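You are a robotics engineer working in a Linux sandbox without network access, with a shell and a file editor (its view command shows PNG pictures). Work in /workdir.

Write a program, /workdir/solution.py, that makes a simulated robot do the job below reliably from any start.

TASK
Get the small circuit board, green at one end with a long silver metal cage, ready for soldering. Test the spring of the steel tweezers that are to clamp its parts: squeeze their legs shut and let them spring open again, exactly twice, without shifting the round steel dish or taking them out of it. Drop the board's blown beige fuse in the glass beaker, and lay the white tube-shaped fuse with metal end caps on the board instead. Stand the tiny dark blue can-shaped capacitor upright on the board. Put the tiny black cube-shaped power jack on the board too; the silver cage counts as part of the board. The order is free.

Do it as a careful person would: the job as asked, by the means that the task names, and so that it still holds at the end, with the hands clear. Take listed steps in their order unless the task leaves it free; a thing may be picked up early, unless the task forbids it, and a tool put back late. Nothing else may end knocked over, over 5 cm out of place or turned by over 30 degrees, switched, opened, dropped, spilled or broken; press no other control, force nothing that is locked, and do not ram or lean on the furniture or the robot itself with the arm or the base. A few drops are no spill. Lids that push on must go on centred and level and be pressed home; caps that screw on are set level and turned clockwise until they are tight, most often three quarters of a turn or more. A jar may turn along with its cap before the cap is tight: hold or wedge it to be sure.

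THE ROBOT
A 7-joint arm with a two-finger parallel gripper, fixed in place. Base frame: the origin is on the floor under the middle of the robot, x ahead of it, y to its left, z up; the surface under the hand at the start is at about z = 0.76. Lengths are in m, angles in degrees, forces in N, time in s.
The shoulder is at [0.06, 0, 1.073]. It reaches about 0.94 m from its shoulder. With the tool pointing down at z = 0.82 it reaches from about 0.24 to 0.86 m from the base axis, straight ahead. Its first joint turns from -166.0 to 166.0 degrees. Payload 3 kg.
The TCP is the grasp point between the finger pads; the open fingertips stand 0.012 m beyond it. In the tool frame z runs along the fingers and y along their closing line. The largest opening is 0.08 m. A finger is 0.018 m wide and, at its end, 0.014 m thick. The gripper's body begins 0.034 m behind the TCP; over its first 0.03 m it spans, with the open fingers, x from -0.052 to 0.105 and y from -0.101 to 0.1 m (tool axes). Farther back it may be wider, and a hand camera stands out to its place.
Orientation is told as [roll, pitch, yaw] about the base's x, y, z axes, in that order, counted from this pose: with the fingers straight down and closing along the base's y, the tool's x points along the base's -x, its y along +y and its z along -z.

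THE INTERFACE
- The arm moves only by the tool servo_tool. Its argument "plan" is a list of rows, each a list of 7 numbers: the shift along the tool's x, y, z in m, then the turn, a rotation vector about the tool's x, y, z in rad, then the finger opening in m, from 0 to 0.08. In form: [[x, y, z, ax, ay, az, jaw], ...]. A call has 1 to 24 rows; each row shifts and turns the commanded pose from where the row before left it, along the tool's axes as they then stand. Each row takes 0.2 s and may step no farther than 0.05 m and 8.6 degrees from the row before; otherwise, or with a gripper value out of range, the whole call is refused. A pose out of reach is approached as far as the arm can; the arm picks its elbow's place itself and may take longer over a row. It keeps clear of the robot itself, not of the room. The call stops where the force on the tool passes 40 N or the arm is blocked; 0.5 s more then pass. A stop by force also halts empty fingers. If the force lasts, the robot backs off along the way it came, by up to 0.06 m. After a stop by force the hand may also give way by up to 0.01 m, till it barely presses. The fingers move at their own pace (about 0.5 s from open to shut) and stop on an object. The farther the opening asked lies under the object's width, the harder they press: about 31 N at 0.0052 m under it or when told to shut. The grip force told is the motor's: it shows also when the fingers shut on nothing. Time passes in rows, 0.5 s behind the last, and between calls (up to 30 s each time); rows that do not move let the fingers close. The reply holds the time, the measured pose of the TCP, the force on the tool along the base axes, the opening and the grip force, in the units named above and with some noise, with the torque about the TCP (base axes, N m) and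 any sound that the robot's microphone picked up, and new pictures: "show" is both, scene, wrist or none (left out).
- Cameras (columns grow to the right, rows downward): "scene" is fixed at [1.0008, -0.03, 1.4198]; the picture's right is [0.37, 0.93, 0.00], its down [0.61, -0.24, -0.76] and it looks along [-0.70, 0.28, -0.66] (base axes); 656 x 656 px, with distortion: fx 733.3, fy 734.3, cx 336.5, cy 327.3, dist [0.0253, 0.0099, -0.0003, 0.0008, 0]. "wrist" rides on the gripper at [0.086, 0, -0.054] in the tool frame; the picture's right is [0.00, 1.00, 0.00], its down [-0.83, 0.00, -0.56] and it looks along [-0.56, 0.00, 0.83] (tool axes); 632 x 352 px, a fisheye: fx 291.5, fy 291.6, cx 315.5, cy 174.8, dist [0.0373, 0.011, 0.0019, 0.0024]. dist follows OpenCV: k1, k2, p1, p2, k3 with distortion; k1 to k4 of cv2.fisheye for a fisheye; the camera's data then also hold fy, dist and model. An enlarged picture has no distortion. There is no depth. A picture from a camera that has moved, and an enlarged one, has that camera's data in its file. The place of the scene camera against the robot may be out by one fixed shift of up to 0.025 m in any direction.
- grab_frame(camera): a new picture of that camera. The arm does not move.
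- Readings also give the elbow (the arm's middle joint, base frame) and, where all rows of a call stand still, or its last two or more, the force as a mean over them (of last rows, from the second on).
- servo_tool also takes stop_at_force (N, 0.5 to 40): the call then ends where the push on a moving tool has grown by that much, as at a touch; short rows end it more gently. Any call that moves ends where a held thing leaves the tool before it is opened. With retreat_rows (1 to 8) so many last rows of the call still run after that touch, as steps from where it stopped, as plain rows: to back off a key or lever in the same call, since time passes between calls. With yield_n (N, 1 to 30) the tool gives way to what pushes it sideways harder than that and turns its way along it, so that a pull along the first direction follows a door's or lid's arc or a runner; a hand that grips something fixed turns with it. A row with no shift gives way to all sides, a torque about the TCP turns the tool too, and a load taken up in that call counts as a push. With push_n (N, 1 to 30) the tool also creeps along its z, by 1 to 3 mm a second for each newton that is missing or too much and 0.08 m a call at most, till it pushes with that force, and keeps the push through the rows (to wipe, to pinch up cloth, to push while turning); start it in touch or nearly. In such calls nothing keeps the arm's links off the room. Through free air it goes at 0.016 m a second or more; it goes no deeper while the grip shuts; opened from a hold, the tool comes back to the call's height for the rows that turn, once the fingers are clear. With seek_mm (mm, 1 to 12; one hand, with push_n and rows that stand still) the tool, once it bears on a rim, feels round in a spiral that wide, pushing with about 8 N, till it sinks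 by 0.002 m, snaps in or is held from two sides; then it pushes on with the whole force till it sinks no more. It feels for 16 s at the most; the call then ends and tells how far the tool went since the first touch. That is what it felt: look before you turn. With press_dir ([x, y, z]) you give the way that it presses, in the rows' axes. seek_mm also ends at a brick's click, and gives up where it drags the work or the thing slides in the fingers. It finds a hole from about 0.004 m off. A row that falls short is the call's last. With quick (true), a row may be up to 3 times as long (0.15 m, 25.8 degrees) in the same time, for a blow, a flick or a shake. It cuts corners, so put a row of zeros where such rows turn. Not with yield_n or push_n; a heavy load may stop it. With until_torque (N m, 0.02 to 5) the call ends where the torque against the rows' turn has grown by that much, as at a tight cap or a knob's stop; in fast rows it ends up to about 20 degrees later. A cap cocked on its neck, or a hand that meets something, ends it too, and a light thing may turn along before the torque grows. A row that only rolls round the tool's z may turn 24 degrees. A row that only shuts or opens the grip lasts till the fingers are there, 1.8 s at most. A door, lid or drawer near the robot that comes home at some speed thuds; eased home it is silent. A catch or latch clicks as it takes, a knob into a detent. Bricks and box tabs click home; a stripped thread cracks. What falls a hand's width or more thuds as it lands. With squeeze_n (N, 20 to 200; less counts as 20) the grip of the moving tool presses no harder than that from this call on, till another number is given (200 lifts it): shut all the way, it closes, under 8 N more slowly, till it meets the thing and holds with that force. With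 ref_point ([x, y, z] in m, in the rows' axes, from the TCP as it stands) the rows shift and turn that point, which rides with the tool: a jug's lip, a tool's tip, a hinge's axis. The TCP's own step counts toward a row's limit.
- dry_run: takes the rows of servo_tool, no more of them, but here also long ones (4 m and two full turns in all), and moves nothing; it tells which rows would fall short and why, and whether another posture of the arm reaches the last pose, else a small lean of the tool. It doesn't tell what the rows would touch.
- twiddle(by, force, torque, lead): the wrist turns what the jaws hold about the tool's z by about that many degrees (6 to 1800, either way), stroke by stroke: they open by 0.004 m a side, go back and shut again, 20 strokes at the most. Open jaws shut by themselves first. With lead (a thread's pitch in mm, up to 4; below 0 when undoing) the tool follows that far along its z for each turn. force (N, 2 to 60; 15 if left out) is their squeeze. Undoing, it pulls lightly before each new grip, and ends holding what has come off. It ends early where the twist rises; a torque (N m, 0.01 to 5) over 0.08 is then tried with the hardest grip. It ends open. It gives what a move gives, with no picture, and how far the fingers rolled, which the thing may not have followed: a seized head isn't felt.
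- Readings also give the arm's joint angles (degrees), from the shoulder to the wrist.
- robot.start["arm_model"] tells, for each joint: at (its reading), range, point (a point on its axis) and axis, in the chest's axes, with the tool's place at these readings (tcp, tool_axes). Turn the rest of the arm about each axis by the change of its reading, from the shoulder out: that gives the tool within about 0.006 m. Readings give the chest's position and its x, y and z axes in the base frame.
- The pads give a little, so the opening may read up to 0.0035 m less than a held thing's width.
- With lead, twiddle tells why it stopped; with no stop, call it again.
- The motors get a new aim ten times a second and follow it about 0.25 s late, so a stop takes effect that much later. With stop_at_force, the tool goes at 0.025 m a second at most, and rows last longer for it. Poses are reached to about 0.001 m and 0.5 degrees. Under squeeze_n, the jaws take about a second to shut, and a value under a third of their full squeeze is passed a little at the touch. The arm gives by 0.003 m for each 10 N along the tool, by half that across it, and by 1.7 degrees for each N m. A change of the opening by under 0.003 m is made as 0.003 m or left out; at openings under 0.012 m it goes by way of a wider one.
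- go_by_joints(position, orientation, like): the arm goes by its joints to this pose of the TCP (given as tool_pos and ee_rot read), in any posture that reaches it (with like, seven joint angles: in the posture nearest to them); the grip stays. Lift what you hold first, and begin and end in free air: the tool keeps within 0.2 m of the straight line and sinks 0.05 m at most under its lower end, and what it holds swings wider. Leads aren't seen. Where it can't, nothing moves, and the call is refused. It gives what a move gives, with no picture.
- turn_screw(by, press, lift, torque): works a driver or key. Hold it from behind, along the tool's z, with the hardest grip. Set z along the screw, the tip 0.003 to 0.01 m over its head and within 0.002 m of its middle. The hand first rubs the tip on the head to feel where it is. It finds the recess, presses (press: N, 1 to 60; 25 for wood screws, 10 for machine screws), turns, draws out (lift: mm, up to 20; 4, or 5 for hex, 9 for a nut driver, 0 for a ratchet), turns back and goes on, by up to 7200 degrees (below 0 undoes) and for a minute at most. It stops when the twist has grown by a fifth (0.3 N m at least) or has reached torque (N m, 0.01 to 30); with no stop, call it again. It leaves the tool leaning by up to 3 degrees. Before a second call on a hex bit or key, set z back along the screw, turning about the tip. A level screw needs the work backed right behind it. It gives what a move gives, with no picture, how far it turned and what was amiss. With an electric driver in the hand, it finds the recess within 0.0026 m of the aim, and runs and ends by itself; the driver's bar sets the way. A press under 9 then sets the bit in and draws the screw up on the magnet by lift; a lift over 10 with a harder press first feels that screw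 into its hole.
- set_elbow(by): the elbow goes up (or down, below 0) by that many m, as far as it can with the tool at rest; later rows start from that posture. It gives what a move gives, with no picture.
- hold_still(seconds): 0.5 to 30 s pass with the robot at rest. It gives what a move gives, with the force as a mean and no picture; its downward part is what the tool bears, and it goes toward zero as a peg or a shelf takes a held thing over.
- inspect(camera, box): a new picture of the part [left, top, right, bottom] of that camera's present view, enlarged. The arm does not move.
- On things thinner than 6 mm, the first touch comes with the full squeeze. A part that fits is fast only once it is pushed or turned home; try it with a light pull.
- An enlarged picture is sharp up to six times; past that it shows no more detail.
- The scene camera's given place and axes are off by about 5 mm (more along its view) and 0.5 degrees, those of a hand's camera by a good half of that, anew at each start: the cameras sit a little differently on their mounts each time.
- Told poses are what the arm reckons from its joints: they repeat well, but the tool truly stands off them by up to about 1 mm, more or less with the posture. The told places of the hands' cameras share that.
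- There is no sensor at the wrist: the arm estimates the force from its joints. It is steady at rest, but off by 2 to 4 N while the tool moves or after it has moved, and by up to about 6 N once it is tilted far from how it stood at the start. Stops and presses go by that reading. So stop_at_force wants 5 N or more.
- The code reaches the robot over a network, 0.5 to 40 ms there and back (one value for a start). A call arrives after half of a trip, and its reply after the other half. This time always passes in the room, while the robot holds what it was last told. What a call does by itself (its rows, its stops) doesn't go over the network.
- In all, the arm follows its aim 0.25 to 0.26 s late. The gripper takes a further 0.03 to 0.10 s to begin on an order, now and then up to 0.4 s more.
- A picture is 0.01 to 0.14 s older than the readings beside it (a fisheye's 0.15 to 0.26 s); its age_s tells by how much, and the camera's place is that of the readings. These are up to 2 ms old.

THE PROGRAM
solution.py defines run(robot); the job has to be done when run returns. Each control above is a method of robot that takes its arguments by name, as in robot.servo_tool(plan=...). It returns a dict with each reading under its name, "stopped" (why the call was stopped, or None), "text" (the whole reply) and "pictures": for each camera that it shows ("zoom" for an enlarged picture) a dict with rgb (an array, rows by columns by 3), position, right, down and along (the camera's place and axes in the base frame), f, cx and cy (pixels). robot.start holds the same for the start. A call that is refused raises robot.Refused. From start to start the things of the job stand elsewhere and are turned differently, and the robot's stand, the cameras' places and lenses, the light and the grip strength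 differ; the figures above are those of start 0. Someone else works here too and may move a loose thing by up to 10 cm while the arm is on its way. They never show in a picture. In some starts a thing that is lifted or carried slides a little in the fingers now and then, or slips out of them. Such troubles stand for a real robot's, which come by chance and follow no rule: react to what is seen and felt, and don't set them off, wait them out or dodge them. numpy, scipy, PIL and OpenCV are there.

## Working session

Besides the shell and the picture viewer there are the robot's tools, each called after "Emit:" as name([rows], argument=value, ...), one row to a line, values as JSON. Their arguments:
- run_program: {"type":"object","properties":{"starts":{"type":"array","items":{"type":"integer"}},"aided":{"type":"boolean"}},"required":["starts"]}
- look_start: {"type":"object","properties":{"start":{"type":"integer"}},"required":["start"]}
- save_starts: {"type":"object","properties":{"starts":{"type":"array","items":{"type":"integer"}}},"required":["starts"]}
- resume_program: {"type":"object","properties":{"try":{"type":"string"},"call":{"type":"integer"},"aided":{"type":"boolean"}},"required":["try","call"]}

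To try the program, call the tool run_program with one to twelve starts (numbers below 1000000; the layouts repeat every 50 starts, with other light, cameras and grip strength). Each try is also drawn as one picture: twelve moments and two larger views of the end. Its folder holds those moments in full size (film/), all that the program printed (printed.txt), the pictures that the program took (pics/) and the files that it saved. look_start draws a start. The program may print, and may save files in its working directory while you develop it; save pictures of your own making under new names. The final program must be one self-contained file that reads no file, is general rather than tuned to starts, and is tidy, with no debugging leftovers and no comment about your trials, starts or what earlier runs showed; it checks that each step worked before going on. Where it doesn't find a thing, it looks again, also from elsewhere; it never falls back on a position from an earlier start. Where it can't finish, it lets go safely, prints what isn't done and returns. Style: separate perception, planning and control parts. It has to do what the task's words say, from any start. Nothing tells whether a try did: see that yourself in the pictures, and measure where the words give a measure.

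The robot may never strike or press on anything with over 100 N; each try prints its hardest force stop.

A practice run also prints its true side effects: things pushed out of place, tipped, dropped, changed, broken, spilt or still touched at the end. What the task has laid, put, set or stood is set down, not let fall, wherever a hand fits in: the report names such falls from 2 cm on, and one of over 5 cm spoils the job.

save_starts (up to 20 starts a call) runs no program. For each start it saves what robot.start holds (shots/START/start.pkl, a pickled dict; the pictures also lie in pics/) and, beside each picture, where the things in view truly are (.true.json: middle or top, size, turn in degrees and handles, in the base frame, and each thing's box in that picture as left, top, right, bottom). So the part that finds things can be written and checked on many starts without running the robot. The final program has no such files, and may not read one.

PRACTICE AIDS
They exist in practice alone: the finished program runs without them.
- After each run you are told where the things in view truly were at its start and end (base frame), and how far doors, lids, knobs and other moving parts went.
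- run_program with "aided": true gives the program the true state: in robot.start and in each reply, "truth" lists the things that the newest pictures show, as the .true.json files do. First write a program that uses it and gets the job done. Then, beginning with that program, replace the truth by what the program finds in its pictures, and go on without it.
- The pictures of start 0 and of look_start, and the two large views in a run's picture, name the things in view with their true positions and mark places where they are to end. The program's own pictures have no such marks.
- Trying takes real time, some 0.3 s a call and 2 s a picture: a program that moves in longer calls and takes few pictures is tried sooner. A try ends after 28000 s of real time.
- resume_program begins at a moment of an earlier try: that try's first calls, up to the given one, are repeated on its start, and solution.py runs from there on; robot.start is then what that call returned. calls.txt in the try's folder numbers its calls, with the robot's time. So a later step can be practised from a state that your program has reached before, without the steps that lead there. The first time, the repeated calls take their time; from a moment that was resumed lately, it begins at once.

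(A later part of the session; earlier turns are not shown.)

Emit:
run_program(starts=[340,329,331,333,334,344,348,349,412,417,423,405])

```text
start 340: the program ran to its end; ended at 694 s after 308 calls; force stops 0; side effects: none; picture: runs/037_start340/film.png
truly, at the start (base frame, m): tweezers leg middle [0.452, 0.263, 0.778], turned to -0.0 degrees (shut 0.0, open 5.0); beige ceramic fuse middle [0.478, 0.59, 0.769], turned -90.0 degrees; small glass beaker middle [0.381, 0.62, 0.788], turned -84.0 degrees; blue capacitor middle [0.634, 0.522, 0.77], turned 146.0 degrees; card slot board middle [0.478, 0.57, 0.763], turned -90.0 degrees; white ceramic fuse middle [0.664, 0.475, 0.763], turned 52.0 degrees; spare power jack middle [0.315, 0.476, 0.765], turned 159.0 degrees; steel tweezers middle [0.458, 0.261, 0.778], turned -92.0 degrees; steel parts dish middle [0.458, 0.25, 0.781], turned -90.0 degrees; power resistor middle [0.598, 0.32, 0.765], turned -80.0 degrees; supply volts knob middle [0.773, 0.345, 0.826], turned to 0.0 degrees (shut 0.0, open 270.0); supply current limit knob middle [0.773, 0.289, 0.826], turned to 0.0 degrees (shut 0.0, open 270.0); grey penlight cell middle [0.598, 0.56, 0.767], turned 4.0 degrees; supply power switch middle [0.769, 0.358, 0.784], turned to -0.0 degrees (shut 0.0, open 40.0)
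truly, at the end (base frame, m): tweezers leg middle [0.453, 0.264, 0.778], turned to -0.0 degrees (shut 0.0, open 5.0); small glass beaker middle [0.381, 0.62, 0.788], turned -84.0 degrees; blue capacitor middle [0.477, 0.568, 0.776], turned -149.0 degrees; card slot board middle [0.478, 0.57, 0.763], turned -90.0 degrees; white ceramic fuse middle [0.476, 0.594, 0.769], turned 180.0 degrees; spare power jack middle [0.482, 0.621, 0.771], turned 135.0 degrees; steel tweezers middle [0.458, 0.261, 0.778], turned -93.0 degrees; steel parts dish middle [0.458, 0.25, 0.781], turned -91.0 degrees; power resistor middle [0.598, 0.32, 0.765], turned -80.0 degrees
truly, parts that move: tweezers leg turns from 0 (shut) to 5 (open) degrees: -0 at the start, -0 to 5.3 on the way, -0 at the end; supply volts knob turns from 0 (shut) to 270 (open) degrees: 0 at the start, 0 to 0 on the way, 0 at the end; supply current limit knob turns from 0 (shut) to 270 (open) degrees: 0 at the start, 0 to 0 on the way, 0 at the end; supply power switch turns from 0 (shut) to 40 (open) degrees: -0 at the start, -0 to -0 on the way, -0 at the end; top left parts cabinet drawer slides from 0 (shut) to 125 (open) mm: 0 at the start, 0 to 0 on the way, 0 at the end; top middle parts cabinet drawer slides from 0 (shut) to 125 (open) mm: 0 at the start, 0 to 0 on the way, 0 at the end; middle left parts cabinet drawer slides from 0 (shut) to 125 (open) mm: 0 at the start, 0 to 0 on the way, 0 at the end; middle middle parts cabinet drawer slides from 0 (shut) to 125 (open) mm: 0 at the start, 0 to 0 on the way, 0 at the end
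The board is ready for soldering.

start 329: the program ran to its end; ended at 676 s after 305 calls; force stops 0; side effects: none; picture: runs/037_start329/film.png
truly, at the start (base frame, m): tweezers leg middle [0.702, 0.068, 0.778], turned to -0.0 degrees (shut 0.0, open 5.0); beige ceramic fuse middle [0.489, 0.317, 0.769], turned -45.0 degrees; small glass beaker middle [0.472, 0.153, 0.788], turned 137.0 degrees; blue capacitor middle [0.801, 0.223, 0.77], turned 36.0 degrees; card slot board middle [0.503, 0.303, 0.763], turned -45.0 degrees; white ceramic fuse middle [0.506, 0.381, 0.763], turned 166.0 degrees; spare power jack middle [0.475, 0.054, 0.765], turned 132.0 degrees; steel tweezers middle [0.707, 0.071, 0.778], turned -47.0 degrees; steel parts dish middle [0.715, 0.063, 0.781], turned -45.0 degrees
truly, at the end (base frame, m): tweezers leg middle [0.701, 0.068, 0.778], turned to -0.0 degrees (shut 0.0, open 5.0); beige ceramic fuse middle [0.472, 0.156, 0.772], turned 15.0 degrees; small glass beaker middle [0.472, 0.153, 0.788], turned 137.0 degrees; blue capacitor middle [0.5, 0.301, 0.776], turned -18.0 degrees; card slot board middle [0.503, 0.303, 0.763], turned -45.0 degrees; white ceramic fuse middle [0.484, 0.319, 0.769], turned -135.0 degrees; spare power jack middle [0.466, 0.335, 0.771], turned 60.0 degrees; coin cell middle [0.474, 0.445, 0.762], turned -45.0 degrees; blue penlight cell middle [0.545, 0.431, 0.767], turned 35.0 degrees; grey penlight cell middle [0.595, 0.381, 0.767], turned 49.0 degrees; spare processor chip middle [0.489, 0.494, 0.762], turned -39.0 degrees
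truly, parts that move: tweezers leg turns from 0 (shut) to 5 (open) degrees: -0 at the start, -0 to 5.3 on the way, -0 at the end; multimeter dial turns from 0 (shut) to 144 (open) degrees: 0 at the start, 0 to 0 on the way, 0 at the end; brush slider slides from 0 (shut) to 19 (open) mm: 0 at the start, 0 to 0 on the way, 0 at the end; solder station heat knob turns from 0 (shut) to 180 (open) degrees: 0 at the start, 0 to 0 on the way, 0 at the end; supply volts knob turns from 0 (shut) to 270 (open) degrees: 0 at the start, 0 to 0 on the way, 0 at the end; supply current limit knob turns from 0 (shut) to 270 (open) degrees: 0 at the start, 0 to 0 on the way, 0 at the end; supply power switch turns from 0 (shut) to 40 (open) degrees: -0 at the start, -0 to -0 on the way, -0 at the end; top left parts cabinet drawer slides from 0 (shut) to 125 (open) mm: 0 at the start, 0 to 0 on the way, 0 at the end
The board is ready for soldering.

start 331: the program ran to its end; ended at 961 s after 448 calls; force stops 0; side effects: none; picture: runs/037_start331/film.png
truly, at the start (base frame, m): tweezers leg middle [0.66, 0.039, 0.778], turned to -0.0 degrees (shut 0.0, open 5.0); beige ceramic fuse middle [0.447, 0.288, 0.769], turned -45.0 degrees; small glass beaker middle [0.417, 0.218, 0.788], turned 46.0 degrees; blue capacitor middle [0.518, 0.357, 0.77], turned 45.0 degrees; card slot board middle [0.461, 0.274, 0.763], turned -45.0 degrees; white ceramic fuse middle [0.64, 0.384, 0.763], turned 120.0 degrees; spare power jack middle [0.395, 0.043, 0.765], turned 173.0 degrees; steel tweezers middle [0.666, 0.042, 0.778], turned -47.0 degrees; steel parts dish middle [0.673, 0.034, 0.781], turned -45.0 degrees; power resistor middle [0.723, 0.182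, 0.765], turned -35.0 degrees; grey penlight cell middle [0.553, 0.352, 0.767], turned 49.0 degrees; blue penlight cell middle [0.504, 0.402, 0.767], turned 35.0 degrees; supply current limit knob middle [0.766, 0.327, 0.826], turned to 0.0 degrees (shut 0.0, open 270.0); supply volts knob middle [0.727, 0.366, 0.826], turned to 0.0 degrees (shut 0.0, open 270.0)
truly, at the end (base frame, m): tweezers leg middle [0.66, 0.04, 0.778], turned to -0.0 degrees (shut 0.0, open 5.0); beige ceramic fuse middle [0.42, 0.214, 0.772], turned -157.0 degrees; small glass beaker middle [0.417, 0.218, 0.788], turned 46.0 degrees; blue capacitor middle [0.465, 0.268, 0.776], turned 39.0 degrees; card slot board middle [0.461, 0.274, 0.763], turned -45.0 degrees; white ceramic fuse middle [0.441, 0.292, 0.769], turned 30.0 degrees; spare power jack middle [0.425, 0.306, 0.771], turned -60.0 degrees; steel tweezers middle [0.666, 0.042, 0.778], turned -48.0 degrees; steel parts dish middle [0.673, 0.034, 0.781], turned -46.0 degrees
truly, parts that move: tweezers leg turns from 0 (shut) to 5 (open) degrees: -0 at the start, -0 to 5.3 on the way, -0 at the end; supply current limit knob turns from 0 (shut) to 270 (open) degrees: 0 at the start, 0 to 0 on the way, 0 at the end; supply volts knob turns from 0 (shut) to 270 (open) degrees: 0 at the start, 0 to 0 on the way, 0 at the end; solder station heat knob turns from 0 (shut) to 180 (open) degrees: 0 at the start, 0 to 0 on the way, 0 at the end; supply power switch turns from 0 (shut) to 40 (open) degrees: -0 at the start, -0 to -0 on the way, -0 at the end
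Trouble in move_part: stopped in row 5: the held thing left the tool; the commanded pose is now the measured one
Trouble in move_part: the capacitor is not to be seen where it was let go
Trouble in move_part: stopped in row 4: the held thing left the tool; the commanded pose is now the measured one
The board is ready for soldering.

start 333: the program ran to its end; ended at 689 s after 310 calls; force stops 0; side effects: none; picture: runs/037_start333/film.png
truly, at the start (base frame, m): tweezers leg middle [0.594, 0.105, 0.778], turned to -0.0 degrees (shut 0.0, open 5.0); beige ceramic fuse middle [0.381, 0.354, 0.769], turned -45.0 degrees; small glass beaker middle [0.219, 0.441, 0.788], turned -179.0 degrees; blue capacitor middle [0.741, 0.091, 0.77], turned 99.0 degrees; card slot board middle [0.395, 0.34, 0.763], turned -45.0 degrees; white ceramic fuse middle [0.58, 0.29, 0.763], turned 168.0 degrees; spare power jack middle [0.29, 0.19, 0.765], turned 154.0 degrees; coin cell middle [0.367, 0.482, 0.762], turned -45.0 degrees; spare processor chip middle [0.381, 0.531, 0.762], turned -39.0 degrees; blue penlight cell middle [0.438, 0.468, 0.767], turned 35.0 degrees; grey penlight cell middle [0.487, 0.418, 0.767], turned 49.0 degrees; soldering iron cord middle [0.528, 0.528, 0.766]; black test probe middle [0.238, 0.675, 0.765], turned -136.0 degrees; solder station heat knob middle [0.498, 0.687, 0.788], turned to 0.0 degrees (shut 0.0, open 180.0); red test probe middle [0.214, 0.7, 0.765], turned -136.0 degrees; memory module middle [0.414, 0.718, 0.761], turned -37.0 degrees
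truly, at the end (base frame, m): tweezers leg middle [0.593, 0.105, 0.778], turned to -0.0 degrees (shut 0.0, open 5.0); beige ceramic fuse middle [0.212, 0.445, 0.772], turned -120.0 degrees; small glass beaker middle [0.219, 0.441, 0.788], turned -179.0 degrees; blue capacitor middle [0.392, 0.338, 0.776], turned 67.0 degrees; card slot board middle [0.394, 0.341, 0.763], turned -45.0 degrees; white ceramic fuse middle [0.376, 0.356, 0.769], turned -136.0 degrees; spare power jack middle [0.356, 0.372, 0.771], turned -149.0 degrees; grey penlight cell middle [0.487, 0.418, 0.767], turned 49.0 degrees; blue penlight cell middle [0.438, 0.468, 0.767], turned 35.0 degrees; coin cell middle [0.367, 0.482, 0.762], turned -45.0 degrees; spare processor chip middle [0.381, 0.531, 0.762], turned -39.0 degrees
truly, parts that move: tweezers leg turns from 0 (shut) to 5 (open) degrees: -0 at the start, -0 to 5.3 on the way, -0 at the end; solder station heat knob turns from 0 (shut) to 180 (open) degrees: 0 at the start, 0 to 0 on the way, 0 at the end; multimeter dial turns from 0 (shut) to 144 (open) degrees: 0 at the start, 0 to 0 on the way, 0 at the end; brush slider slides from 0 (shut) to 19 (open) mm: 0 at the start, 0 to 0 on the way, 0 at the end; supply volts knob turns from 0 (shut) to 270 (open) degrees: 0 at the start, 0 to 0 on the way, 0 at the end; supply current limit knob turns from 0 (shut) to 270 (open) degrees: 0 at the start, 0 to 0 on the way, 0 at the end; supply power switch turns from 0 (shut) to 40 (open) degrees: -0 at the start, -0 to -0 on the way, -0 at the end; middle left parts cabinet drawer slides from 0 (shut) to 125 (open) mm: 0 at the start, 0 to 0 on the way, 0 at the end
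The board is ready for soldering.

start 334: the program ran to its end; ended at 757 s after 347 calls; force stops 0; side effects: none; picture: runs/037_start334/film.png
truly, at the start (base frame, m): tweezers leg middle [0.484, 0.215, 0.778], turned to -0.0 degrees (shut 0.0, open 5.0); beige ceramic fuse middle [0.272, 0.464, 0.769], turned -45.0 degrees; small glass beaker middle [0.286, 0.316, 0.788], turned 134.0 degrees; blue capacitor middle [0.598, 0.322, 0.77], turned -36.0 degrees; card slot board middle [0.286, 0.45, 0.763], turned -45.0 degrees; white ceramic fuse middle [0.399, 0.426, 0.763], turned -28.0 degrees; spare power jack middle [0.438, 0.289, 0.765], turned 161.0 degrees; coin cell middle [0.257, 0.591, 0.762], turned -45.0 degrees; blue penlight cell middle [0.328, 0.577, 0.767], turned 35.0 degrees; black test lead middle [0.025, 0.674, 0.767]; grey penlight cell middle [0.378, 0.528, 0.767], turned 49.0 degrees; spare processor chip middle [0.272, 0.641, 0.762], turned -39.0 degrees; red test lead plug middle [-0.059, 0.683, 0.794], turned -46.0 degrees; black test probe middle [0.203, 0.71, 0.765], turned -136.0 degrees; black test lead plug middle [-0.072, 0.697, 0.794], turned -46.0 degrees
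truly, at the end (base frame, m): tweezers leg middle [0.485, 0.215, 0.778], turned to -0.0 degrees (shut 0.0, open 5.0); beige ceramic fuse middle [0.292, 0.309, 0.772], turned -139.0 degrees; small glass beaker middle [0.286, 0.316, 0.788], turned 134.0 degrees; blue capacitor middle [0.286, 0.447, 0.776], turned 59.0 degrees; card slot board middle [0.286, 0.45, 0.763], turned -45.0 degrees; white ceramic fuse middle [0.267, 0.463, 0.769], turned 45.0 degrees; spare power jack middle [0.25, 0.481, 0.771], turned -59.0 degrees; steel tweezers middle [0.49, 0.218, 0.778], turned -49.0 degrees; steel parts dish middle [0.498, 0.21, 0.781], turned -46.0 degrees; power resistor middle [0.547, 0.358, 0.765], turned -35.0 degrees; supply volts knob middle [0.656, 0.437, 0.826], turned to 0.0 degrees (shut 0.0, open 270.0); supply current limit knob middle [0.696, 0.397, 0.826], turned to 0.0 degrees (shut 0.0, open 270.0)
truly, parts that move: tweezers leg turns from 0 (shut) to 5 (open) degrees: -0 at the start, -0 to 5.3 on the way, -0 at the end; supply volts knob turns from 0 (shut) to 270 (open) degrees: 0 at the start, 0 to 0 on the way, 0 at the end; supply power switch turns from 0 (shut) to 40 (open) degrees: -0 at the start, -0 to -0 on the way, -0 at the end; supply current limit knob turns from 0 (shut) to 270 (open) degrees: 0 at the start, 0 to 0 on the way, 0 at the end; solder station heat knob turns from 0 (shut) to 180 (open) degrees: 0 at the start, 0 to 0 on the way, 0 at the end; top left parts cabinet drawer slides from 0 (shut) to 125 (open) mm: 0 at the start, 0 to 0 on the way, 0 at the end
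Trouble in move_part: the jaws did not close on the white fuse
The board is ready for soldering.

start 344: the program ran to its end; ended at 698 s after 308 calls; force stops 0; side effects: none; picture: runs/037_start344/film.png
truly, at the start (base frame, m): tweezers leg middle [0.622, 0.148, 0.778], turned to -0.0 degrees (shut 0.0, open 5.0); beige ceramic fuse middle [0.409, 0.397, 0.769], turned -45.0 degrees; small glass beaker middle [0.455, 0.231, 0.788], turned 12.0 degrees; blue capacitor middle [0.542, 0.334, 0.77], turned 152.0 degrees; card slot board middle [0.423, 0.383, 0.763], turned -45.0 degrees; white ceramic fuse middle [0.478, 0.479, 0.763], turned -145.0 degrees; spare power jack middle [0.376, 0.294, 0.765], turned -35.0 degrees; steel parts dish middle [0.635, 0.143, 0.781], turned -45.0 degrees; steel tweezers middle [0.627, 0.151, 0.778], turned -47.0 degrees
truly, at the end (base frame, m): tweezers leg middle [0.622, 0.149, 0.778], turned to -0.0 degrees (shut 0.0, open 5.0); beige ceramic fuse middle [0.455, 0.232, 0.772], turned -149.0 degrees; small glass beaker middle [0.455, 0.231, 0.788], turned 12.0 degrees; blue capacitor middle [0.42, 0.381, 0.776], turned 91.0 degrees; card slot board middle [0.423, 0.383, 0.763], turned -45.0 degrees; white ceramic fuse middle [0.405, 0.397, 0.769], turned -135.0 degrees; spare power jack middle [0.387, 0.415, 0.771], turned 105.0 degrees; steel tweezers middle [0.628, 0.151, 0.778], turned -48.0 degrees; steel parts dish middle [0.635, 0.143, 0.781], turned -46.0 degrees
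truly, parts that move: tweezers leg turns from 0 (shut) to 5 (open) degrees: -0 at the start, -0 to 5.3 on the way, -0 at the end; solder station heat knob turns from 0 (shut) to 180 (open) degrees: 0 at the start, 0 to 0 on the way, 0 at the end; supply volts knob turns from 0 (shut) to 270 (open) degrees: 0 at the start, 0 to 0 on the way, 0 at the end; supply current limit knob turns from 0 (shut) to 270 (open) degrees: 0 at the start, 0 to 0 on the way, 0 at the end; supply power switch turns from 0 (shut) to 40 (open) degrees: -0 at the start, -0 to -0 on the way, -0 at the end
The board is ready for soldering.

start 348: the program ran to its end; ended at 691 s after 310 calls; force stops 0; side effects: none; picture: runs/037_start348/film.png
truly, at the start (base frame, m): tweezers leg middle [0.623, 0.147, 0.778], turned to -0.0 degrees (shut 0.0, open 5.0); beige ceramic fuse middle [0.41, 0.396, 0.769], turned -45.0 degrees; small glass beaker middle [0.202, 0.359, 0.788], turned -172.0 degrees; blue capacitor middle [0.46, 0.419, 0.77], turned -129.0 degrees; card slot board middle [0.424, 0.382, 0.763], turned -45.0 degrees; white ceramic fuse middle [0.791, 0.3, 0.763], turned 112.0 degrees; spare power jack middle [0.358, 0.171, 0.765], turned 83.0 degrees; steel tweezers middle [0.629, 0.149, 0.778], turned -47.0 degrees; steel parts dish middle [0.636, 0.141, 0.781], turned -45.0 degrees
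truly, at the end (base frame, m): tweezers leg middle [0.623, 0.148, 0.778], turned to -0.0 degrees (shut 0.0, open 5.0); beige ceramic fuse middle [0.208, 0.356, 0.772], turned -121.0 degrees; small glass beaker middle [0.202, 0.359, 0.788], turned -172.0 degrees; blue capacitor middle [0.421, 0.381, 0.776], turned 161.0 degrees; card slot board middle [0.424, 0.382, 0.763], turned -45.0 degrees; white ceramic fuse middle [0.407, 0.397, 0.769], turned 45.0 degrees; spare power jack middle [0.389, 0.413, 0.771], turned -150.0 degrees; steel tweezers middle [0.629, 0.15, 0.778], turned -49.0 degrees; steel parts dish middle [0.637, 0.142, 0.781], turned -46.0 degrees
truly, parts that move: tweezers leg turns from 0 (shut) to 5 (open) degrees: -0 at the start, -0 to 5.3 on the way, -0 at the end; solder station heat knob turns from 0 (shut) to 180 (open) degrees: 0 at the start, 0 to 0 on the way, 0 at the end; supply volts knob turns from 0 (shut) to 270 (open) degrees: 0 at the start, 0 to 0 on the way, 0 at the end; supply current limit knob turns from 0 (shut) to 270 (open) degrees: 0 at the start, 0 to 0 on the way, 0 at the end; supply power switch turns from 0 (shut) to 40 (open) degrees: -0 at the start, -0 to -0 on the way, -0 at the end; top left parts cabinet drawer slides from 0 (shut) to 125 (open) mm: 0 at the start, 0 to 0 on the way, 0 at the end; middle left parts cabinet drawer slides from 0 (shut) to 125 (open) mm: 0 at the start, 0 to 0 on the way, 0 at the end
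The board is ready for soldering.

start 349: the program ran to its end; ended at 686 s after 306 calls; force stops 0; side effects: none; picture: runs/037_start349/film.png
truly, at the start (base frame, m): tweezers leg middle [0.678, 0.092, 0.778], turned to -0.0 degrees (shut 0.0, open 5.0); beige ceramic fuse middle [0.465, 0.342, 0.769], turned -45.0 degrees; small glass beaker middle [0.311, 0.369, 0.788], turned -91.0 degrees; blue capacitor middle [0.661, 0.194, 0.77], turned 179.0 degrees; card slot board middle [0.479, 0.327, 0.763], turned -45.0 degrees; white ceramic fuse middle [0.769, 0.318, 0.763], turned -134.0 degrees; spare power jack middle [0.379, 0.206, 0.765], turned -32.0 degrees; coin cell middle [0.45, 0.469, 0.762], turned -45.0 degrees; blue penlight cell middle [0.521, 0.455, 0.767], turned 35.0 degrees; grey penlight cell middle [0.571, 0.405, 0.767], turned 49.0 degrees; spare processor chip middle [0.465, 0.518, 0.762], turned -39.0 degrees; soldering iron cord middle [0.564, 0.564, 0.766]; supply volts knob middle [0.727, 0.437, 0.826], turned to 0.0 degrees (shut 0.0, open 270.0); supply power switch middle [0.715, 0.443, 0.784], turned to -0.0 degrees (shut 0.0, open 40.0); supply current limit knob middle [0.766, 0.397, 0.826], turned to 0.0 degrees (shut 0.0, open 270.0); power resistor middle [0.74, 0.235, 0.765], turned -35.0 degrees
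truly, at the end (base frame, m): tweezers leg middle [0.678, 0.093, 0.778], turned to -0.0 degrees (shut 0.0, open 5.0); beige ceramic fuse middle [0.305, 0.376, 0.772], turned 42.0 degrees; small glass beaker middle [0.311, 0.369, 0.788], turned -91.0 degrees; blue capacitor middle [0.476, 0.325, 0.776], turned -152.0 degrees; card slot board middle [0.479, 0.327, 0.763], turned -45.0 degrees; white ceramic fuse middle [0.461, 0.342, 0.769], turned -136.0 degrees; spare power jack middle [0.442, 0.36, 0.771], turned -120.0 degrees; grey penlight cell middle [0.571, 0.405, 0.767], turned 49.0 degrees; blue penlight cell middle [0.521, 0.455, 0.767], turned 35.0 degrees; coin cell middle [0.45, 0.469, 0.762], turned -45.0 degrees
truly, parts that move: tweezers leg turns from 0 (shut) to 5 (open) degrees: -0 at the start, -0 to 5.3 on the way, -0 at the end; supply volts knob turns from 0 (shut) to 270 (open) degrees: 0 at the start, 0 to 0 on the way, 0 at the end; supply power switch turns from 0 (shut) to 40 (open) degrees: -0 at the start, -0 to -0 on the way, -0 at the end; supply current limit knob turns from 0 (shut) to 270 (open) degrees: 0 at the start, 0 to 0 on the way, 0 at the end; multimeter dial turns from 0 (shut) to 144 (open) degrees: 0 at the start, 0 to 0 on the way, 0 at the end; solder station heat knob turns from 0 (shut) to 180 (open) degrees: 0 at the start, 0 to 0 on the way, 0 at the end; top left parts cabinet drawer slides from 0 (shut) to 125 (open) mm: 0 at the start, 0 to 0 on the way, 0 at the end
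The board is ready for soldering.

start 412: the program ran to its end; ended at 1036 s after 489 calls; force stops 0; side effects: none; picture: runs/037_start412/film.png
truly, at the start (base frame, m): tweezers leg middle [0.662, 0.108, 0.778], turned to -0.0 degrees (shut 0.0, open 5.0); beige ceramic fuse middle [0.449, 0.357, 0.769], turned -45.0 degrees; small glass beaker middle [0.283, 0.416, 0.788], turned 73.0 degrees; blue capacitor middle [0.688, 0.421, 0.77], turned -168.0 degrees; card slot board middle [0.463, 0.343, 0.763], turned -45.0 degrees; white ceramic fuse middle [0.781, 0.359, 0.763], turned 148.0 degrees; spare power jack middle [0.526, 0.243, 0.765], turned 81.0 degrees; steel tweezers middle [0.668, 0.11, 0.778], turned -47.0 degrees; steel parts dish middle [0.675, 0.103, 0.781], turned -45.0 degrees
truly, at the end (base frame, m): tweezers leg middle [0.662, 0.108, 0.778], turned to -0.0 degrees (shut 0.0, open 5.0); beige ceramic fuse middle [0.282, 0.416, 0.772], turned -120.0 degrees; small glass beaker middle [0.283, 0.416, 0.788], turned 73.0 degrees; blue capacitor middle [0.462, 0.34, 0.776], turned -146.0 degrees; card slot board middle [0.463, 0.343, 0.763], turned -45.0 degrees; white ceramic fuse middle [0.446, 0.356, 0.769], turned -134.0 degrees; spare power jack middle [0.426, 0.371, 0.771], turned 74.0 degrees; coin cell middle [0.435, 0.484, 0.762], turned -45.0 degrees; blue penlight cell middle [0.506, 0.47, 0.767], turned 35.0 degrees; grey penlight cell middle [0.555, 0.421, 0.767], turned 49.0 degrees; spare processor chip middle [0.449, 0.534, 0.762], turned -39.0 degrees
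truly, parts that move: tweezers leg turns from 0 (shut) to 5 (open) degrees: -0 at the start, -0 to 5.3 on the way, -0 at the end; multimeter dial turns from 0 (shut) to 144 (open) degrees: 0 at the start, 0 to 0 on the way, 0 at the end; solder station heat knob turns from 0 (shut) to 180 (open) degrees: 0 at the start, 0 to 0 on the way, 0 at the end; supply volts knob turns from 0 (shut) to 270 (open) degrees: 0 at the start, 0 to 0 on the way, 0 at the end; supply current limit knob turns from 0 (shut) to 270 (open) degrees: 0 at the start, 0 to 0 on the way, 0 at the end; supply power switch turns from 0 (shut) to 40 (open) degrees: -0 at the start, -0 to -0 on the way, -0 at the end; top left parts cabinet drawer slides from 0 (shut) to 125 (open) mm: 0 at the start, 0 to 0 on the way, 0 at the end; bottom left parts cabinet drawer slides from 0 (shut) to 125 (open) mm: 0 at the start, 0 to 0 on the way, 0 at the end
Lost sight of the white fuse; looking again.
Trouble in move_part: the jaws did not close on the white fuse
Lost sight of the capacitor; looking again.
Trouble in move_part: stopped in row 9: the held thing left the tool; the commanded pose is now the measured one
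Lost sight of the board; looking again.
Lost sight of the capacitor; looking again.
The board is ready for soldering.

start 417: the program ran to its end; ended at 1054 s after 488 calls; force stops 1, the hardest at 40 N; side effects: none; picture: runs/037_start417/film.png
truly, at the start (base frame, m): tweezers leg middle [0.513, 0.186, 0.778], turned to -0.0 degrees (shut 0.0, open 5.0); beige ceramic fuse middle [0.301, 0.435, 0.769], turned -45.0 degrees; small glass beaker middle [0.271, 0.329, 0.788], turned -150.0 degrees; blue capacitor middle [0.655, 0.373, 0.77], turned -125.0 degrees; card slot board middle [0.315, 0.421, 0.763], turned -45.0 degrees; white ceramic fuse middle [0.564, 0.39, 0.763], turned -12.0 degrees; spare power jack middle [0.348, 0.112, 0.765], turned 118.0 degrees; steel tweezers middle [0.519, 0.188, 0.778], turned -47.0 degrees; steel parts dish middle [0.527, 0.18, 0.781], turned -45.0 degrees; power resistor middle [0.576, 0.329, 0.765], turned -35.0 degrees; grey penlight cell middle [0.407, 0.499, 0.767], turned 49.0 degrees; supply volts knob middle [0.691, 0.401, 0.826], turned to 0.0 degrees (shut 0.0, open 270.0); blue penlight cell middle [0.357, 0.548, 0.767], turned 35.0 degrees; soldering iron cord middle [0.528, 0.528, 0.766]; supply power switch middle [0.679, 0.408, 0.784], turned to -0.0 degrees (shut 0.0, open 40.0); supply current limit knob middle [0.731, 0.362, 0.826], turned to 0.0 degrees (shut 0.0, open 270.0)
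truly, at the end (base frame, m): tweezers leg middle [0.513, 0.186, 0.778], turned to -0.0 degrees (shut 0.0, open 5.0); beige ceramic fuse middle [0.264, 0.335, 0.772], turned -136.0 degrees; small glass beaker middle [0.271, 0.329, 0.788], turned -150.0 degrees; blue capacitor middle [0.319, 0.414, 0.776], turned 1.0 degrees; card slot board middle [0.315, 0.421, 0.763], turned -45.0 degrees; white ceramic fuse middle [0.296, 0.434, 0.769], turned 45.0 degrees; spare power jack middle [0.279, 0.453, 0.771], turned -150.0 degrees; grey penlight cell middle [0.407, 0.499, 0.767], turned 49.0 degrees; blue penlight cell middle [0.357, 0.548, 0.767], turned 35.0 degrees; coin cell middle [0.286, 0.562, 0.762], turned -45.0 degrees; steel tweezers middle [0.519, 0.188, 0.778], turned -48.0 degrees; power resistor middle [0.573, 0.337, 0.765], turned -31.0 degrees; steel parts dish middle [0.527, 0.18, 0.781], turned -45.0 degrees; spare processor chip middle [0.301, 0.612, 0.762], turned -39.0 degrees
truly, parts that move: tweezers leg turns from 0 (shut) to 5 (open) degrees: -0 at the start, -0 to 5.3 on the way, -0 at the end; supply volts knob turns from 0 (shut) to 270 (open) degrees: 0 at the start, 0 to 0 on the way, 0 at the end; supply power switch turns from 0 (shut) to 40 (open) degrees: -0 at the start, -0 to -0 on the way, -0 at the end; supply current limit knob turns from 0 (shut) to 270 (open) degrees: 0 at the start, 0 to 0 on the way, 0 at the end; multimeter dial turns from 0 (shut) to 144 (open) degrees: 0 at the start, 0 to 0 on the way, 0 at the end; brush slider slides from 0 (shut) to 19 (open) mm: 0 at the start, 0 to 0 on the way, 0 at the end; solder station heat knob turns from 0 (shut) to 180 (open) degrees: 0 at the start, 0 to 0 on the way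, 0 at the end
Trouble in move_part: the jaws did not close on the white fuse
Trouble in move_part: the white fuse has slipped out
Lost sight of the capacitor; looking again.
Not done: the capacitor is not in place at the board.

start 423: the program ran to its end; ended at 889 s after 397 calls; force stops 1, the hardest at 40 N; side effects: none; picture: runs/037_start423/film.png
truly, at the start (base frame, m): tweezers leg middle [0.591, 0.179, 0.778], turned to -0.0 degrees (shut 0.0, open 5.0); beige ceramic fuse middle [0.378, 0.428, 0.769], turned -45.0 degrees; small glass beaker middle [0.326, 0.508, 0.788], turned -168.0 degrees; blue capacitor middle [0.719, 0.401, 0.77], turned -170.0 degrees; card slot board middle [0.392, 0.414, 0.763], turned -45.0 degrees; white ceramic fuse middle [0.699, 0.222, 0.763], turned -21.0 degrees; spare power jack middle [0.344, 0.388, 0.765], turned 43.0 degrees; coin cell middle [0.364, 0.555, 0.762], turned -45.0 degrees; blue penlight cell middle [0.435, 0.541, 0.767], turned 35.0 degrees; grey penlight cell middle [0.484, 0.492, 0.767], turned 49.0 degrees; spare processor chip middle [0.378, 0.605, 0.762], turned -39.0 degrees
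truly, at the end (base frame, m): tweezers leg middle [0.591, 0.179, 0.778], turned to -0.0 degrees (shut 0.0, open 5.0); beige ceramic fuse middle [0.322, 0.512, 0.772], turned -120.0 degrees; small glass beaker middle [0.326, 0.508, 0.788], turned -168.0 degrees; blue capacitor middle [0.396, 0.406, 0.776], turned 72.0 degrees; card slot board middle [0.392, 0.414, 0.763], turned -45.0 degrees; white ceramic fuse middle [0.374, 0.427, 0.769], turned -1.0 degrees; spare power jack middle [0.357, 0.444, 0.771], turned 90.0 degrees; steel tweezers middle [0.597, 0.182, 0.778], turned -48.0 degrees; steel parts dish middle [0.605, 0.174, 0.781], turned -46.0 degrees; power resistor middle [0.654, 0.322, 0.765], turned -35.0 degrees
truly, parts that move: tweezers leg turns from 0 (shut) to 5 (open) degrees: -0 at the start, -0 to 5.3 on the way, -0 at the end; solder station heat knob turns from 0 (shut) to 180 (open) degrees: 0 at the start, 0 to 0 on the way, 0 at the end; supply volts knob turns from 0 (shut) to 270 (open) degrees: 0 at the start, 0 to 0 on the way, 0 at the end; supply current limit knob turns from 0 (shut) to 270 (open) degrees: 0 at the start, 0 to 0 on the way, 0 at the end; supply power switch turns from 0 (shut) to 40 (open) degrees: -0 at the start, -0 to -0 on the way, -0 at the end; top left parts cabinet drawer slides from 0 (shut) to 125 (open) mm: 0 at the start, 0 to 0 on the way, 0 at the end
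Lost sight of the capacitor; looking again.
Trouble in move_part: stopped in row 12: the held thing left the tool; the commanded pose is now the measured one
The board is ready for soldering.

start 405: the program ran to its end; ended at 682 s after 309 calls; force stops 0; side effects: none; picture: runs/037_start405/film.png
truly, at the start (base frame, m): tweezers leg middle [0.648, 0.122, 0.778], turned to -0.0 degrees (shut 0.0, open 5.0); beige ceramic fuse middle [0.435, 0.371, 0.769], turned -45.0 degrees; small glass beaker middle [0.457, 0.207, 0.788], turned 128.0 degrees; blue capacitor middle [0.572, 0.304, 0.77], turned -98.0 degrees; card slot board middle [0.449, 0.357, 0.763], turned -45.0 degrees; white ceramic fuse middle [0.552, 0.34, 0.763], turned 25.0 degrees; spare power jack middle [0.434, 0.262, 0.765], turned -105.0 degrees; coin cell middle [0.421, 0.499, 0.762], turned -45.0 degrees; black test lead middle [0.06, 0.709, 0.767]
truly, at the end (base frame, m): tweezers leg middle [0.648, 0.123, 0.778], turned to -0.0 degrees (shut 0.0, open 5.0); beige ceramic fuse middle [0.462, 0.202, 0.772], turned -145.0 degrees; small glass beaker middle [0.457, 0.207, 0.788], turned 128.0 degrees; blue capacitor middle [0.447, 0.356, 0.776], turned -158.0 degrees; card slot board middle [0.449, 0.357, 0.763], turned -45.0 degrees; white ceramic fuse middle [0.431, 0.371, 0.769], turned 45.0 degrees; spare power jack middle [0.413, 0.389, 0.771], turned 165.0 degrees; coin cell middle [0.421, 0.499, 0.762], turned -45.0 degrees; blue penlight cell middle [0.491, 0.485, 0.767], turned 35.0 degrees; spare processor chip middle [0.435, 0.548, 0.762], turned -39.0 degrees; grey penlight cell middle [0.541, 0.435, 0.767], turned 49.0 degrees
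truly, parts that move: tweezers leg turns from 0 (shut) to 5 (open) degrees: -0 at the start, -0 to 5.3 on the way, -0 at the end; multimeter dial turns from 0 (shut) to 144 (open) degrees: 0 at the start, 0 to 0 on the way, 0 at the end; brush slider slides from 0 (shut) to 19 (open) mm: 0 at the start, 0 to 0 on the way, 0 at the end; supply volts knob turns from 0 (shut) to 270 (open) degrees: 0 at the start, 0 to 0 on the way, 0 at the end; supply power switch turns from 0 (shut) to 40 (open) degrees: -0 at the start, -0 to -0 on the way, -0 at the end; supply current limit knob turns from 0 (shut) to 270 (open) degrees: 0 at the start, 0 to 0 on the way, 0 at the end
The board is ready for soldering.
```

```bash
cd /workdir; cat runs/037_start417/printed.txt; ls runs/037_start417; tail -130 runs/037_start417/calls.txt | awk '{printf "%s:%s:%s ",$1,$2,substr($4,1,4)}'; echo; head -3 runs/037_start417/joints.txt; cat t28.py; ls runs/037_start417/pics | tail -40 | tr '\n' ' '
```

```text
Trouble in move_part: the jaws did not close on the white fuse
Trouble in move_part: the white fuse has slipped out
Lost sight of the capacitor; looking again.
Not done: the capacitor is not in place at the board.
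calls.txt
film
film.png
pics
printed.txt
solution.py
359:795.0:serv 360:795.0:insp 361:796.5:grab 362:798.6:serv 363:798.6:insp 364:798.7:grab 365:801.0:serv 366:801.0:insp 367:801.0:grab 368:813.6:serv 369:813.7:insp 370:817.8:serv 371:817.8:insp 372:823.9:serv 373:823.9:insp 374:828.1:serv 375:828.1:insp 376:834.0:serv 377:834.0:insp 378:838.2:serv 379:838.2:insp 380:845.2:serv 381:845.2:insp 382:849.8:serv 383:849.8:insp 384:858.1:serv 385:858.1:insp 386:858.1:grab 387:860.3:serv 388:860.3:insp 389:862.0:grab 390:864.1:serv 391:864.1:insp 392:864.2:grab 393:866.5:serv 394:866.5:insp 395:866.5:grab 396:878.9:serv 397:878.9:insp 398:878.9:grab 399:881.0:serv 400:881.0:insp 401:881.4:grab 402:883.5:serv 403:883.5:insp 404:883.6:grab 405:885.9:serv 406:885.9:insp 407:885.9:grab 408:895.4:serv 409:895.4:insp 410:895.4:grab 411:897.5:serv 412:897.5:insp 413:899.0:grab 414:901.1:serv 415:901.1:insp 416:901.1:grab 417:903.5:serv 418:903.5:insp 419:903.5:grab 420:914.0:serv 421:914.0:insp 422:918.2:serv 423:918.2:insp 424:924.1:serv 425:924.1:insp 426:928.2:serv 427:928.3:insp 428:933.9:serv 429:934.0:insp 430:938.1:serv 431:938.1:insp 432:944.6:serv 433:944.6:insp 434:948.8:serv 435:948.8:insp 436:956.6:serv 437:956.6:insp 438:956.6:grab 439:958.7:serv 440:958.8:insp 441:960.8:grab 442:963.0:serv 443:963.0:insp 444:963.0:grab 445:965.3:serv 446:965.3:insp 447:965.4:grab 448:978.6:serv 449:978.6:insp 450:978.6:grab 451:980.8:serv 452:980.8:insp 453:981.1:grab 454:983.2:serv 455:983.2:insp 456:983.3:grab 457:985.6:serv 458:985.6:insp 459:985.6:grab 460:995.5:serv 461:995.5:insp 462:995.5:grab 463:997.7:serv 464:997.7:insp 465:999.1:grab 466:1001.2:serv 467:1001.2:insp 468:1001.2:grab 469:1003.5:serv 470:1003.6:insp 471:1003.6:grab 472:1012.3:serv 473:1012.3:insp 474:1016.4:serv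 475:1016.4:insp 476:1021.8:serv 477:1021.8:insp 478:1025.9:serv 479:1025.9:insp 480:1031.7:serv 481:1031.7:insp 482:1035.8:serv 483:1035.8:insp 484:1042.1:serv 485:1042.1:insp 486:1046.2:serv 487:1046.2:insp 488:1053.9:serv 
import json,glob,os,sys,numpy as np
run=sys.argv[1];a,b=int(sys.argv[2]),int(sys.argv[3])
C=[l.split() for l in open(f'runs/{run}/calls.txt')]
ins=[(int(c[0]),c[1]) for c in C if len(c)>3 and c[3]=='inspect']
P=sorted(glob.glob(f'runs/{run}/pics/*zoom*.json'),key=lambda p:int(os.path.basename(p).split('_')[0]))
print(len(ins),len(P))
last=None
for (k,t),p in zip(ins,P):
    if a<=k<=b:
        j=json.load(open(p));pos=np.array(j['position']);al=np.array(j['along']);hit=pos+al*(0.77-pos[2])/al[2]
        if last is None or np.linalg.norm(hit-last)>0.012: print(k,t,os.path.basename(p)[:4],'cam',np.round(pos,2),'at',np.round(hit[:2],3))
        last=hit
496_zoom.json 496_zoom.png 497_wrist.json 497_wrist.png 499_zoom.json 499_zoom.png 500_wrist.json 500_wrist.png 502_zoom.json 502_zoom.png 503_wrist.json 503_wrist.png 505_zoom.json 505_zoom.png 506_wrist.json 506_wrist.png 508_zoom.json 508_zoom.png 509_wrist.json 509_wrist.png 511_zoom.json 511_zoom.png 512_wrist.json 512_wrist.png 514_zoom.json 514_zoom.png 516_zoom.json 516_zoom.png 518_zoom.json 518_zoom.png 520_zoom.json 520_zoom.png 522_zoom.json 522_zoom.png 525_zoom.json 525_zoom.png 527_zoom.json 527_zoom.png 529_zoom.json 529_zoom.png head: cannot open 'runs/037_start417/joints.txt' for reading: No such file or directory
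```

View /workdir/runs/037_start417/film.png

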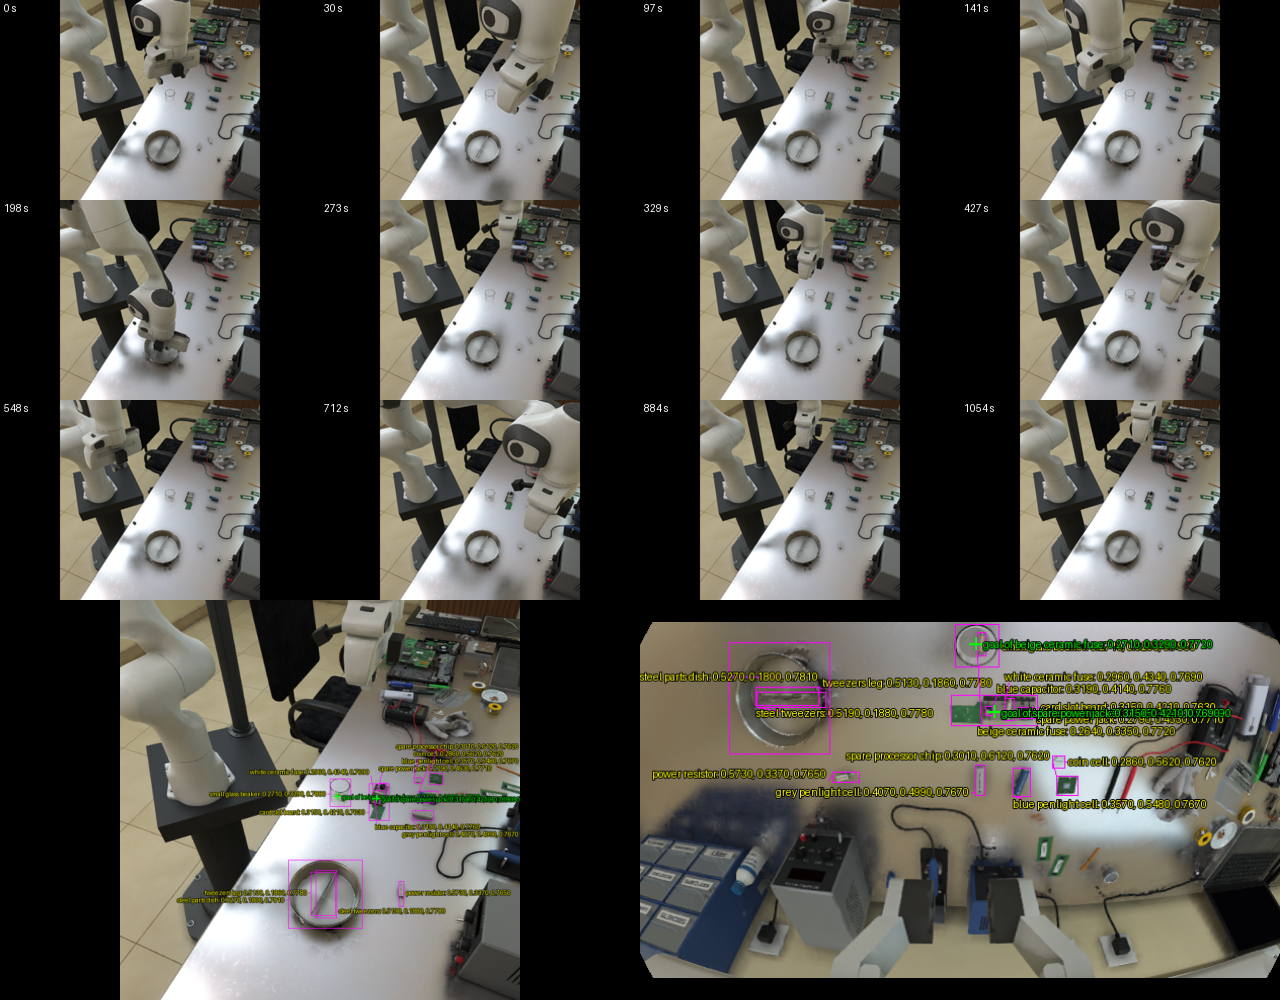

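```bash
cd /workdir; python t28.py 037_start417 100 380; python - <<'E'
import cv2,numpy as np
ids=[514,516,518,520,522,525,527,529]
t=[cv2.resize(cv2.imread(f'/workdir/runs/037_start417/pics/{i}_zoom.png'),(400,400),interpolation=cv2.INTER_AREA) for i in ids]
cv2.imwrite('/workdir/v/a.png',np.vstack([np.hstack(t[:4]),np.hstack(t[4:])]))
E
```

```text
162 162
101 226.0 119_ cam [0.28 0.3  1.12] at [0.42  0.488]
104 253.5 123_ cam [0.19 0.23 1.12] at [0.336 0.409]
107 255.7 126_ cam [0.15 0.21 1.12] at [0.296 0.394]
110 258.3 129_ cam [0.17 0.27 1.12] at [0.32  0.453]
113 260.6 132_ cam [0.23 0.21 1.12] at [0.38  0.392]
116 273.0 136_ cam [0.22 0.33 1.12] at [0.36  0.522]
119 275.1 139_ cam [0.19 0.31 1.12] at [0.321 0.5  ]
122 279.7 142_ cam [0.2  0.37 1.12] at [0.336 0.564]
125 282.1 145_ cam [0.27 0.31 1.12] at [0.405 0.508]
130 300.5 151_ cam [0.35 0.37 0.94] at [0.279 0.457]
132 303.8 153_ cam [0.36 0.37 0.89] at [0.303 0.431]
139 316.5 161_ cam [0.21 0.27 1.  ] at [0.317 0.378]
141 319.9 163_ cam [0.21 0.27 0.94] at [0.292 0.35 ]
143 322.8 165_ cam [0.21 0.27 0.9 ] at [0.269 0.329]
149 331.1 172_ cam [0.25 0.3  1.03] at [0.36  0.435]
151 335.6 174_ cam [0.29 0.29 1.03] at [0.204 0.44 ]
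153 362.9 177_ cam [0.46 0.32 1.12] at [0.651 0.452]
156 365.1 180_ cam [0.41 0.31 1.12] at [0.609 0.445]
159 368.8 183_ cam [0.45 0.36 1.12] at [0.647 0.496]
162 371.2 186_ cam [0.49 0.29 1.12] at [0.687 0.42 ]
167 387.8 192_ cam [0.48 0.41 0.94] at [0.591 0.385]
169 391.1 194_ cam [0.48 0.41 0.88] at [0.554 0.392]
176 404.9 202_ cam [0.46 0.32 1.12] at [0.652 0.451]
179 407.1 205_ cam [0.41 0.31 1.12] at [0.608 0.443]
181 409.6 207_ cam [0.48 0.33 1.17] at [0.705 0.487]
183 411.9 209_ cam [0.43 0.3  1.09] at [0.61  0.421]
185 420.5 211_ cam [0.49 0.27 1.12] at [0.698 0.387]
188 422.6 214_ cam [0.44 0.27 1.12] at [0.652 0.385]
191 426.8 218_ cam [0.49 0.32 1.12] at [0.698 0.428]
194 429.1 221_ cam [0.52 0.24 1.12] at [0.73  0.353]
199 446.4 226_ cam [0.55 0.33 0.95] at [0.629 0.337]
201 449.7 229_ cam [0.54 0.33 0.9 ] at [0.595 0.334]
209 463.9 237_ cam [0.5  0.27 1.12] at [0.71  0.387]
212 466.1 240_ cam [0.46 0.27 1.12] at [0.663 0.384]
215 469.8 243_ cam [0.5  0.32 1.12] at [0.705 0.43 ]
218 472.2 246_ cam [0.53 0.24 1.12] at [0.741 0.352]
223 488.6 252_ cam [0.55 0.33 0.95] at [0.628 0.34 ]
225 492.0 254_ cam [0.54 0.33 0.9 ] at [0.595 0.333]
232 504.7 261_ cam [0.25 0.4  0.96] at [0.315 0.454]
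234 507.9 263_ cam [0.25 0.39 0.9 ] at [0.29  0.429]
236 510.7 266_ cam [0.24 0.38 0.86] at [0.271 0.409]
243 520.6 273_ cam [0.24 0.35 1.03] at [0.339 0.499]
245 524.8 275_ cam [0.35 0.35 1.03] at [0.25  0.497]
248 548.7 279_ cam [0.22 0.07 1.12] at [0.448 0.143]
251 550.9 282_ cam [0.18 0.08 1.12] at [0.405 0.152]
254 554.6 285_ cam [0.23 0.12 1.12] at [0.456 0.19 ]
257 556.9 288_ cam [0.25 0.03 1.12] at [0.475 0.105]
262 571.9 293_ cam [0.27 0.07 0.94] at [0.371 0.125]
264 575.1 295_ cam [0.27 0.07 0.89] at [0.339 0.108]
271 588.3 303_ cam [0.32 0.38 0.95] at [0.26  0.481]
273 591.5 305_ cam [0.32 0.38 0.89] at [0.28  0.448]
275 594.5 307_ cam [0.32 0.38 0.85] at [0.295 0.423]
282 606.5 314_ cam [0.23 0.37 1.03] at [0.319 0.519]
284 610.6 317_ cam [0.34 0.38 1.03] at [0.229 0.513]
286 630.7 319_ cam [0.54 0.31 1.12] at [0.748 0.429]
289 632.9 322_ cam [0.5  0.31 1.12] at [0.703 0.424]
292 636.2 325_ cam [0.54 0.35 1.12] at [0.744 0.47 ]
295 638.6 328_ cam [0.57 0.28 1.12] at [0.779 0.395]
300 668.5 334_ cam [0.56 0.26 0.88] at [0.71  0.439]
303 674.1 337_ cam [0.54 0.31 1.12] at [0.748 0.426]
306 676.3 340_ cam [0.5  0.31 1.12] at [0.703 0.424]
309 679.3 343_ cam [0.54 0.35 1.12] at [0.743 0.47 ]
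312 681.6 346_ cam [0.57 0.28 1.12] at [0.781 0.394]
317 716.8 352_ cam [0.57 0.25 0.88] at [0.702 0.443]
319 720.2 354_ cam [0.58 0.27 0.83] at [0.659 0.381]
327 736.5 362_ cam [0.47 0.41 0.88] at [0.215 0.414]
329 739.7 364_ cam [0.44 0.41 0.83] at [0.293 0.414]
331 742.4 366_ cam [0.42 0.42 0.8 ] at [0.353 0.416]
339 758.0 375_ cam [0.26 0.34 1.03] at [0.363 0.477]
343 766.5 379_ cam [0.37 0.33 1.03] at [0.274 0.481]
345 774.6 381_ cam [0.19 0.23 1.12] at [0.338 0.412]
348 776.8 384_ cam [0.15 0.21 1.12] at [0.296 0.392]
351 779.4 387_ cam [0.17 0.27 1.12] at [0.32  0.454]
354 781.8 390_ cam [0.23 0.21 1.12] at [0.381 0.393]
357 792.8 394_ cam [0.24 0.32 1.12] at [0.377 0.504]
360 795.0 397_ cam [0.2  0.3  1.12] at [0.339 0.485]
363 798.6 400_ cam [0.22 0.36 1.12] at [0.355 0.549]
366 801.0 403_ cam [0.28 0.3  1.12] at [0.423 0.49 ]
369 813.7 406_ cam [0.25 0.3  1.03] at [0.357 0.436]
371 817.8 408_ cam [0.29 0.29 1.03] at [0.205 0.441]
373 823.9 410_ cam [0.24 0.35 1.03] at [0.339 0.499]
375 828.1 412_ cam [0.35 0.35 1.03] at [0.249 0.497]
377 834.0 414_ cam [0.23 0.37 1.03] at [0.318 0.519]
379 838.2 417_ cam [0.34 0.38 1.03] at [0.23  0.513]
```

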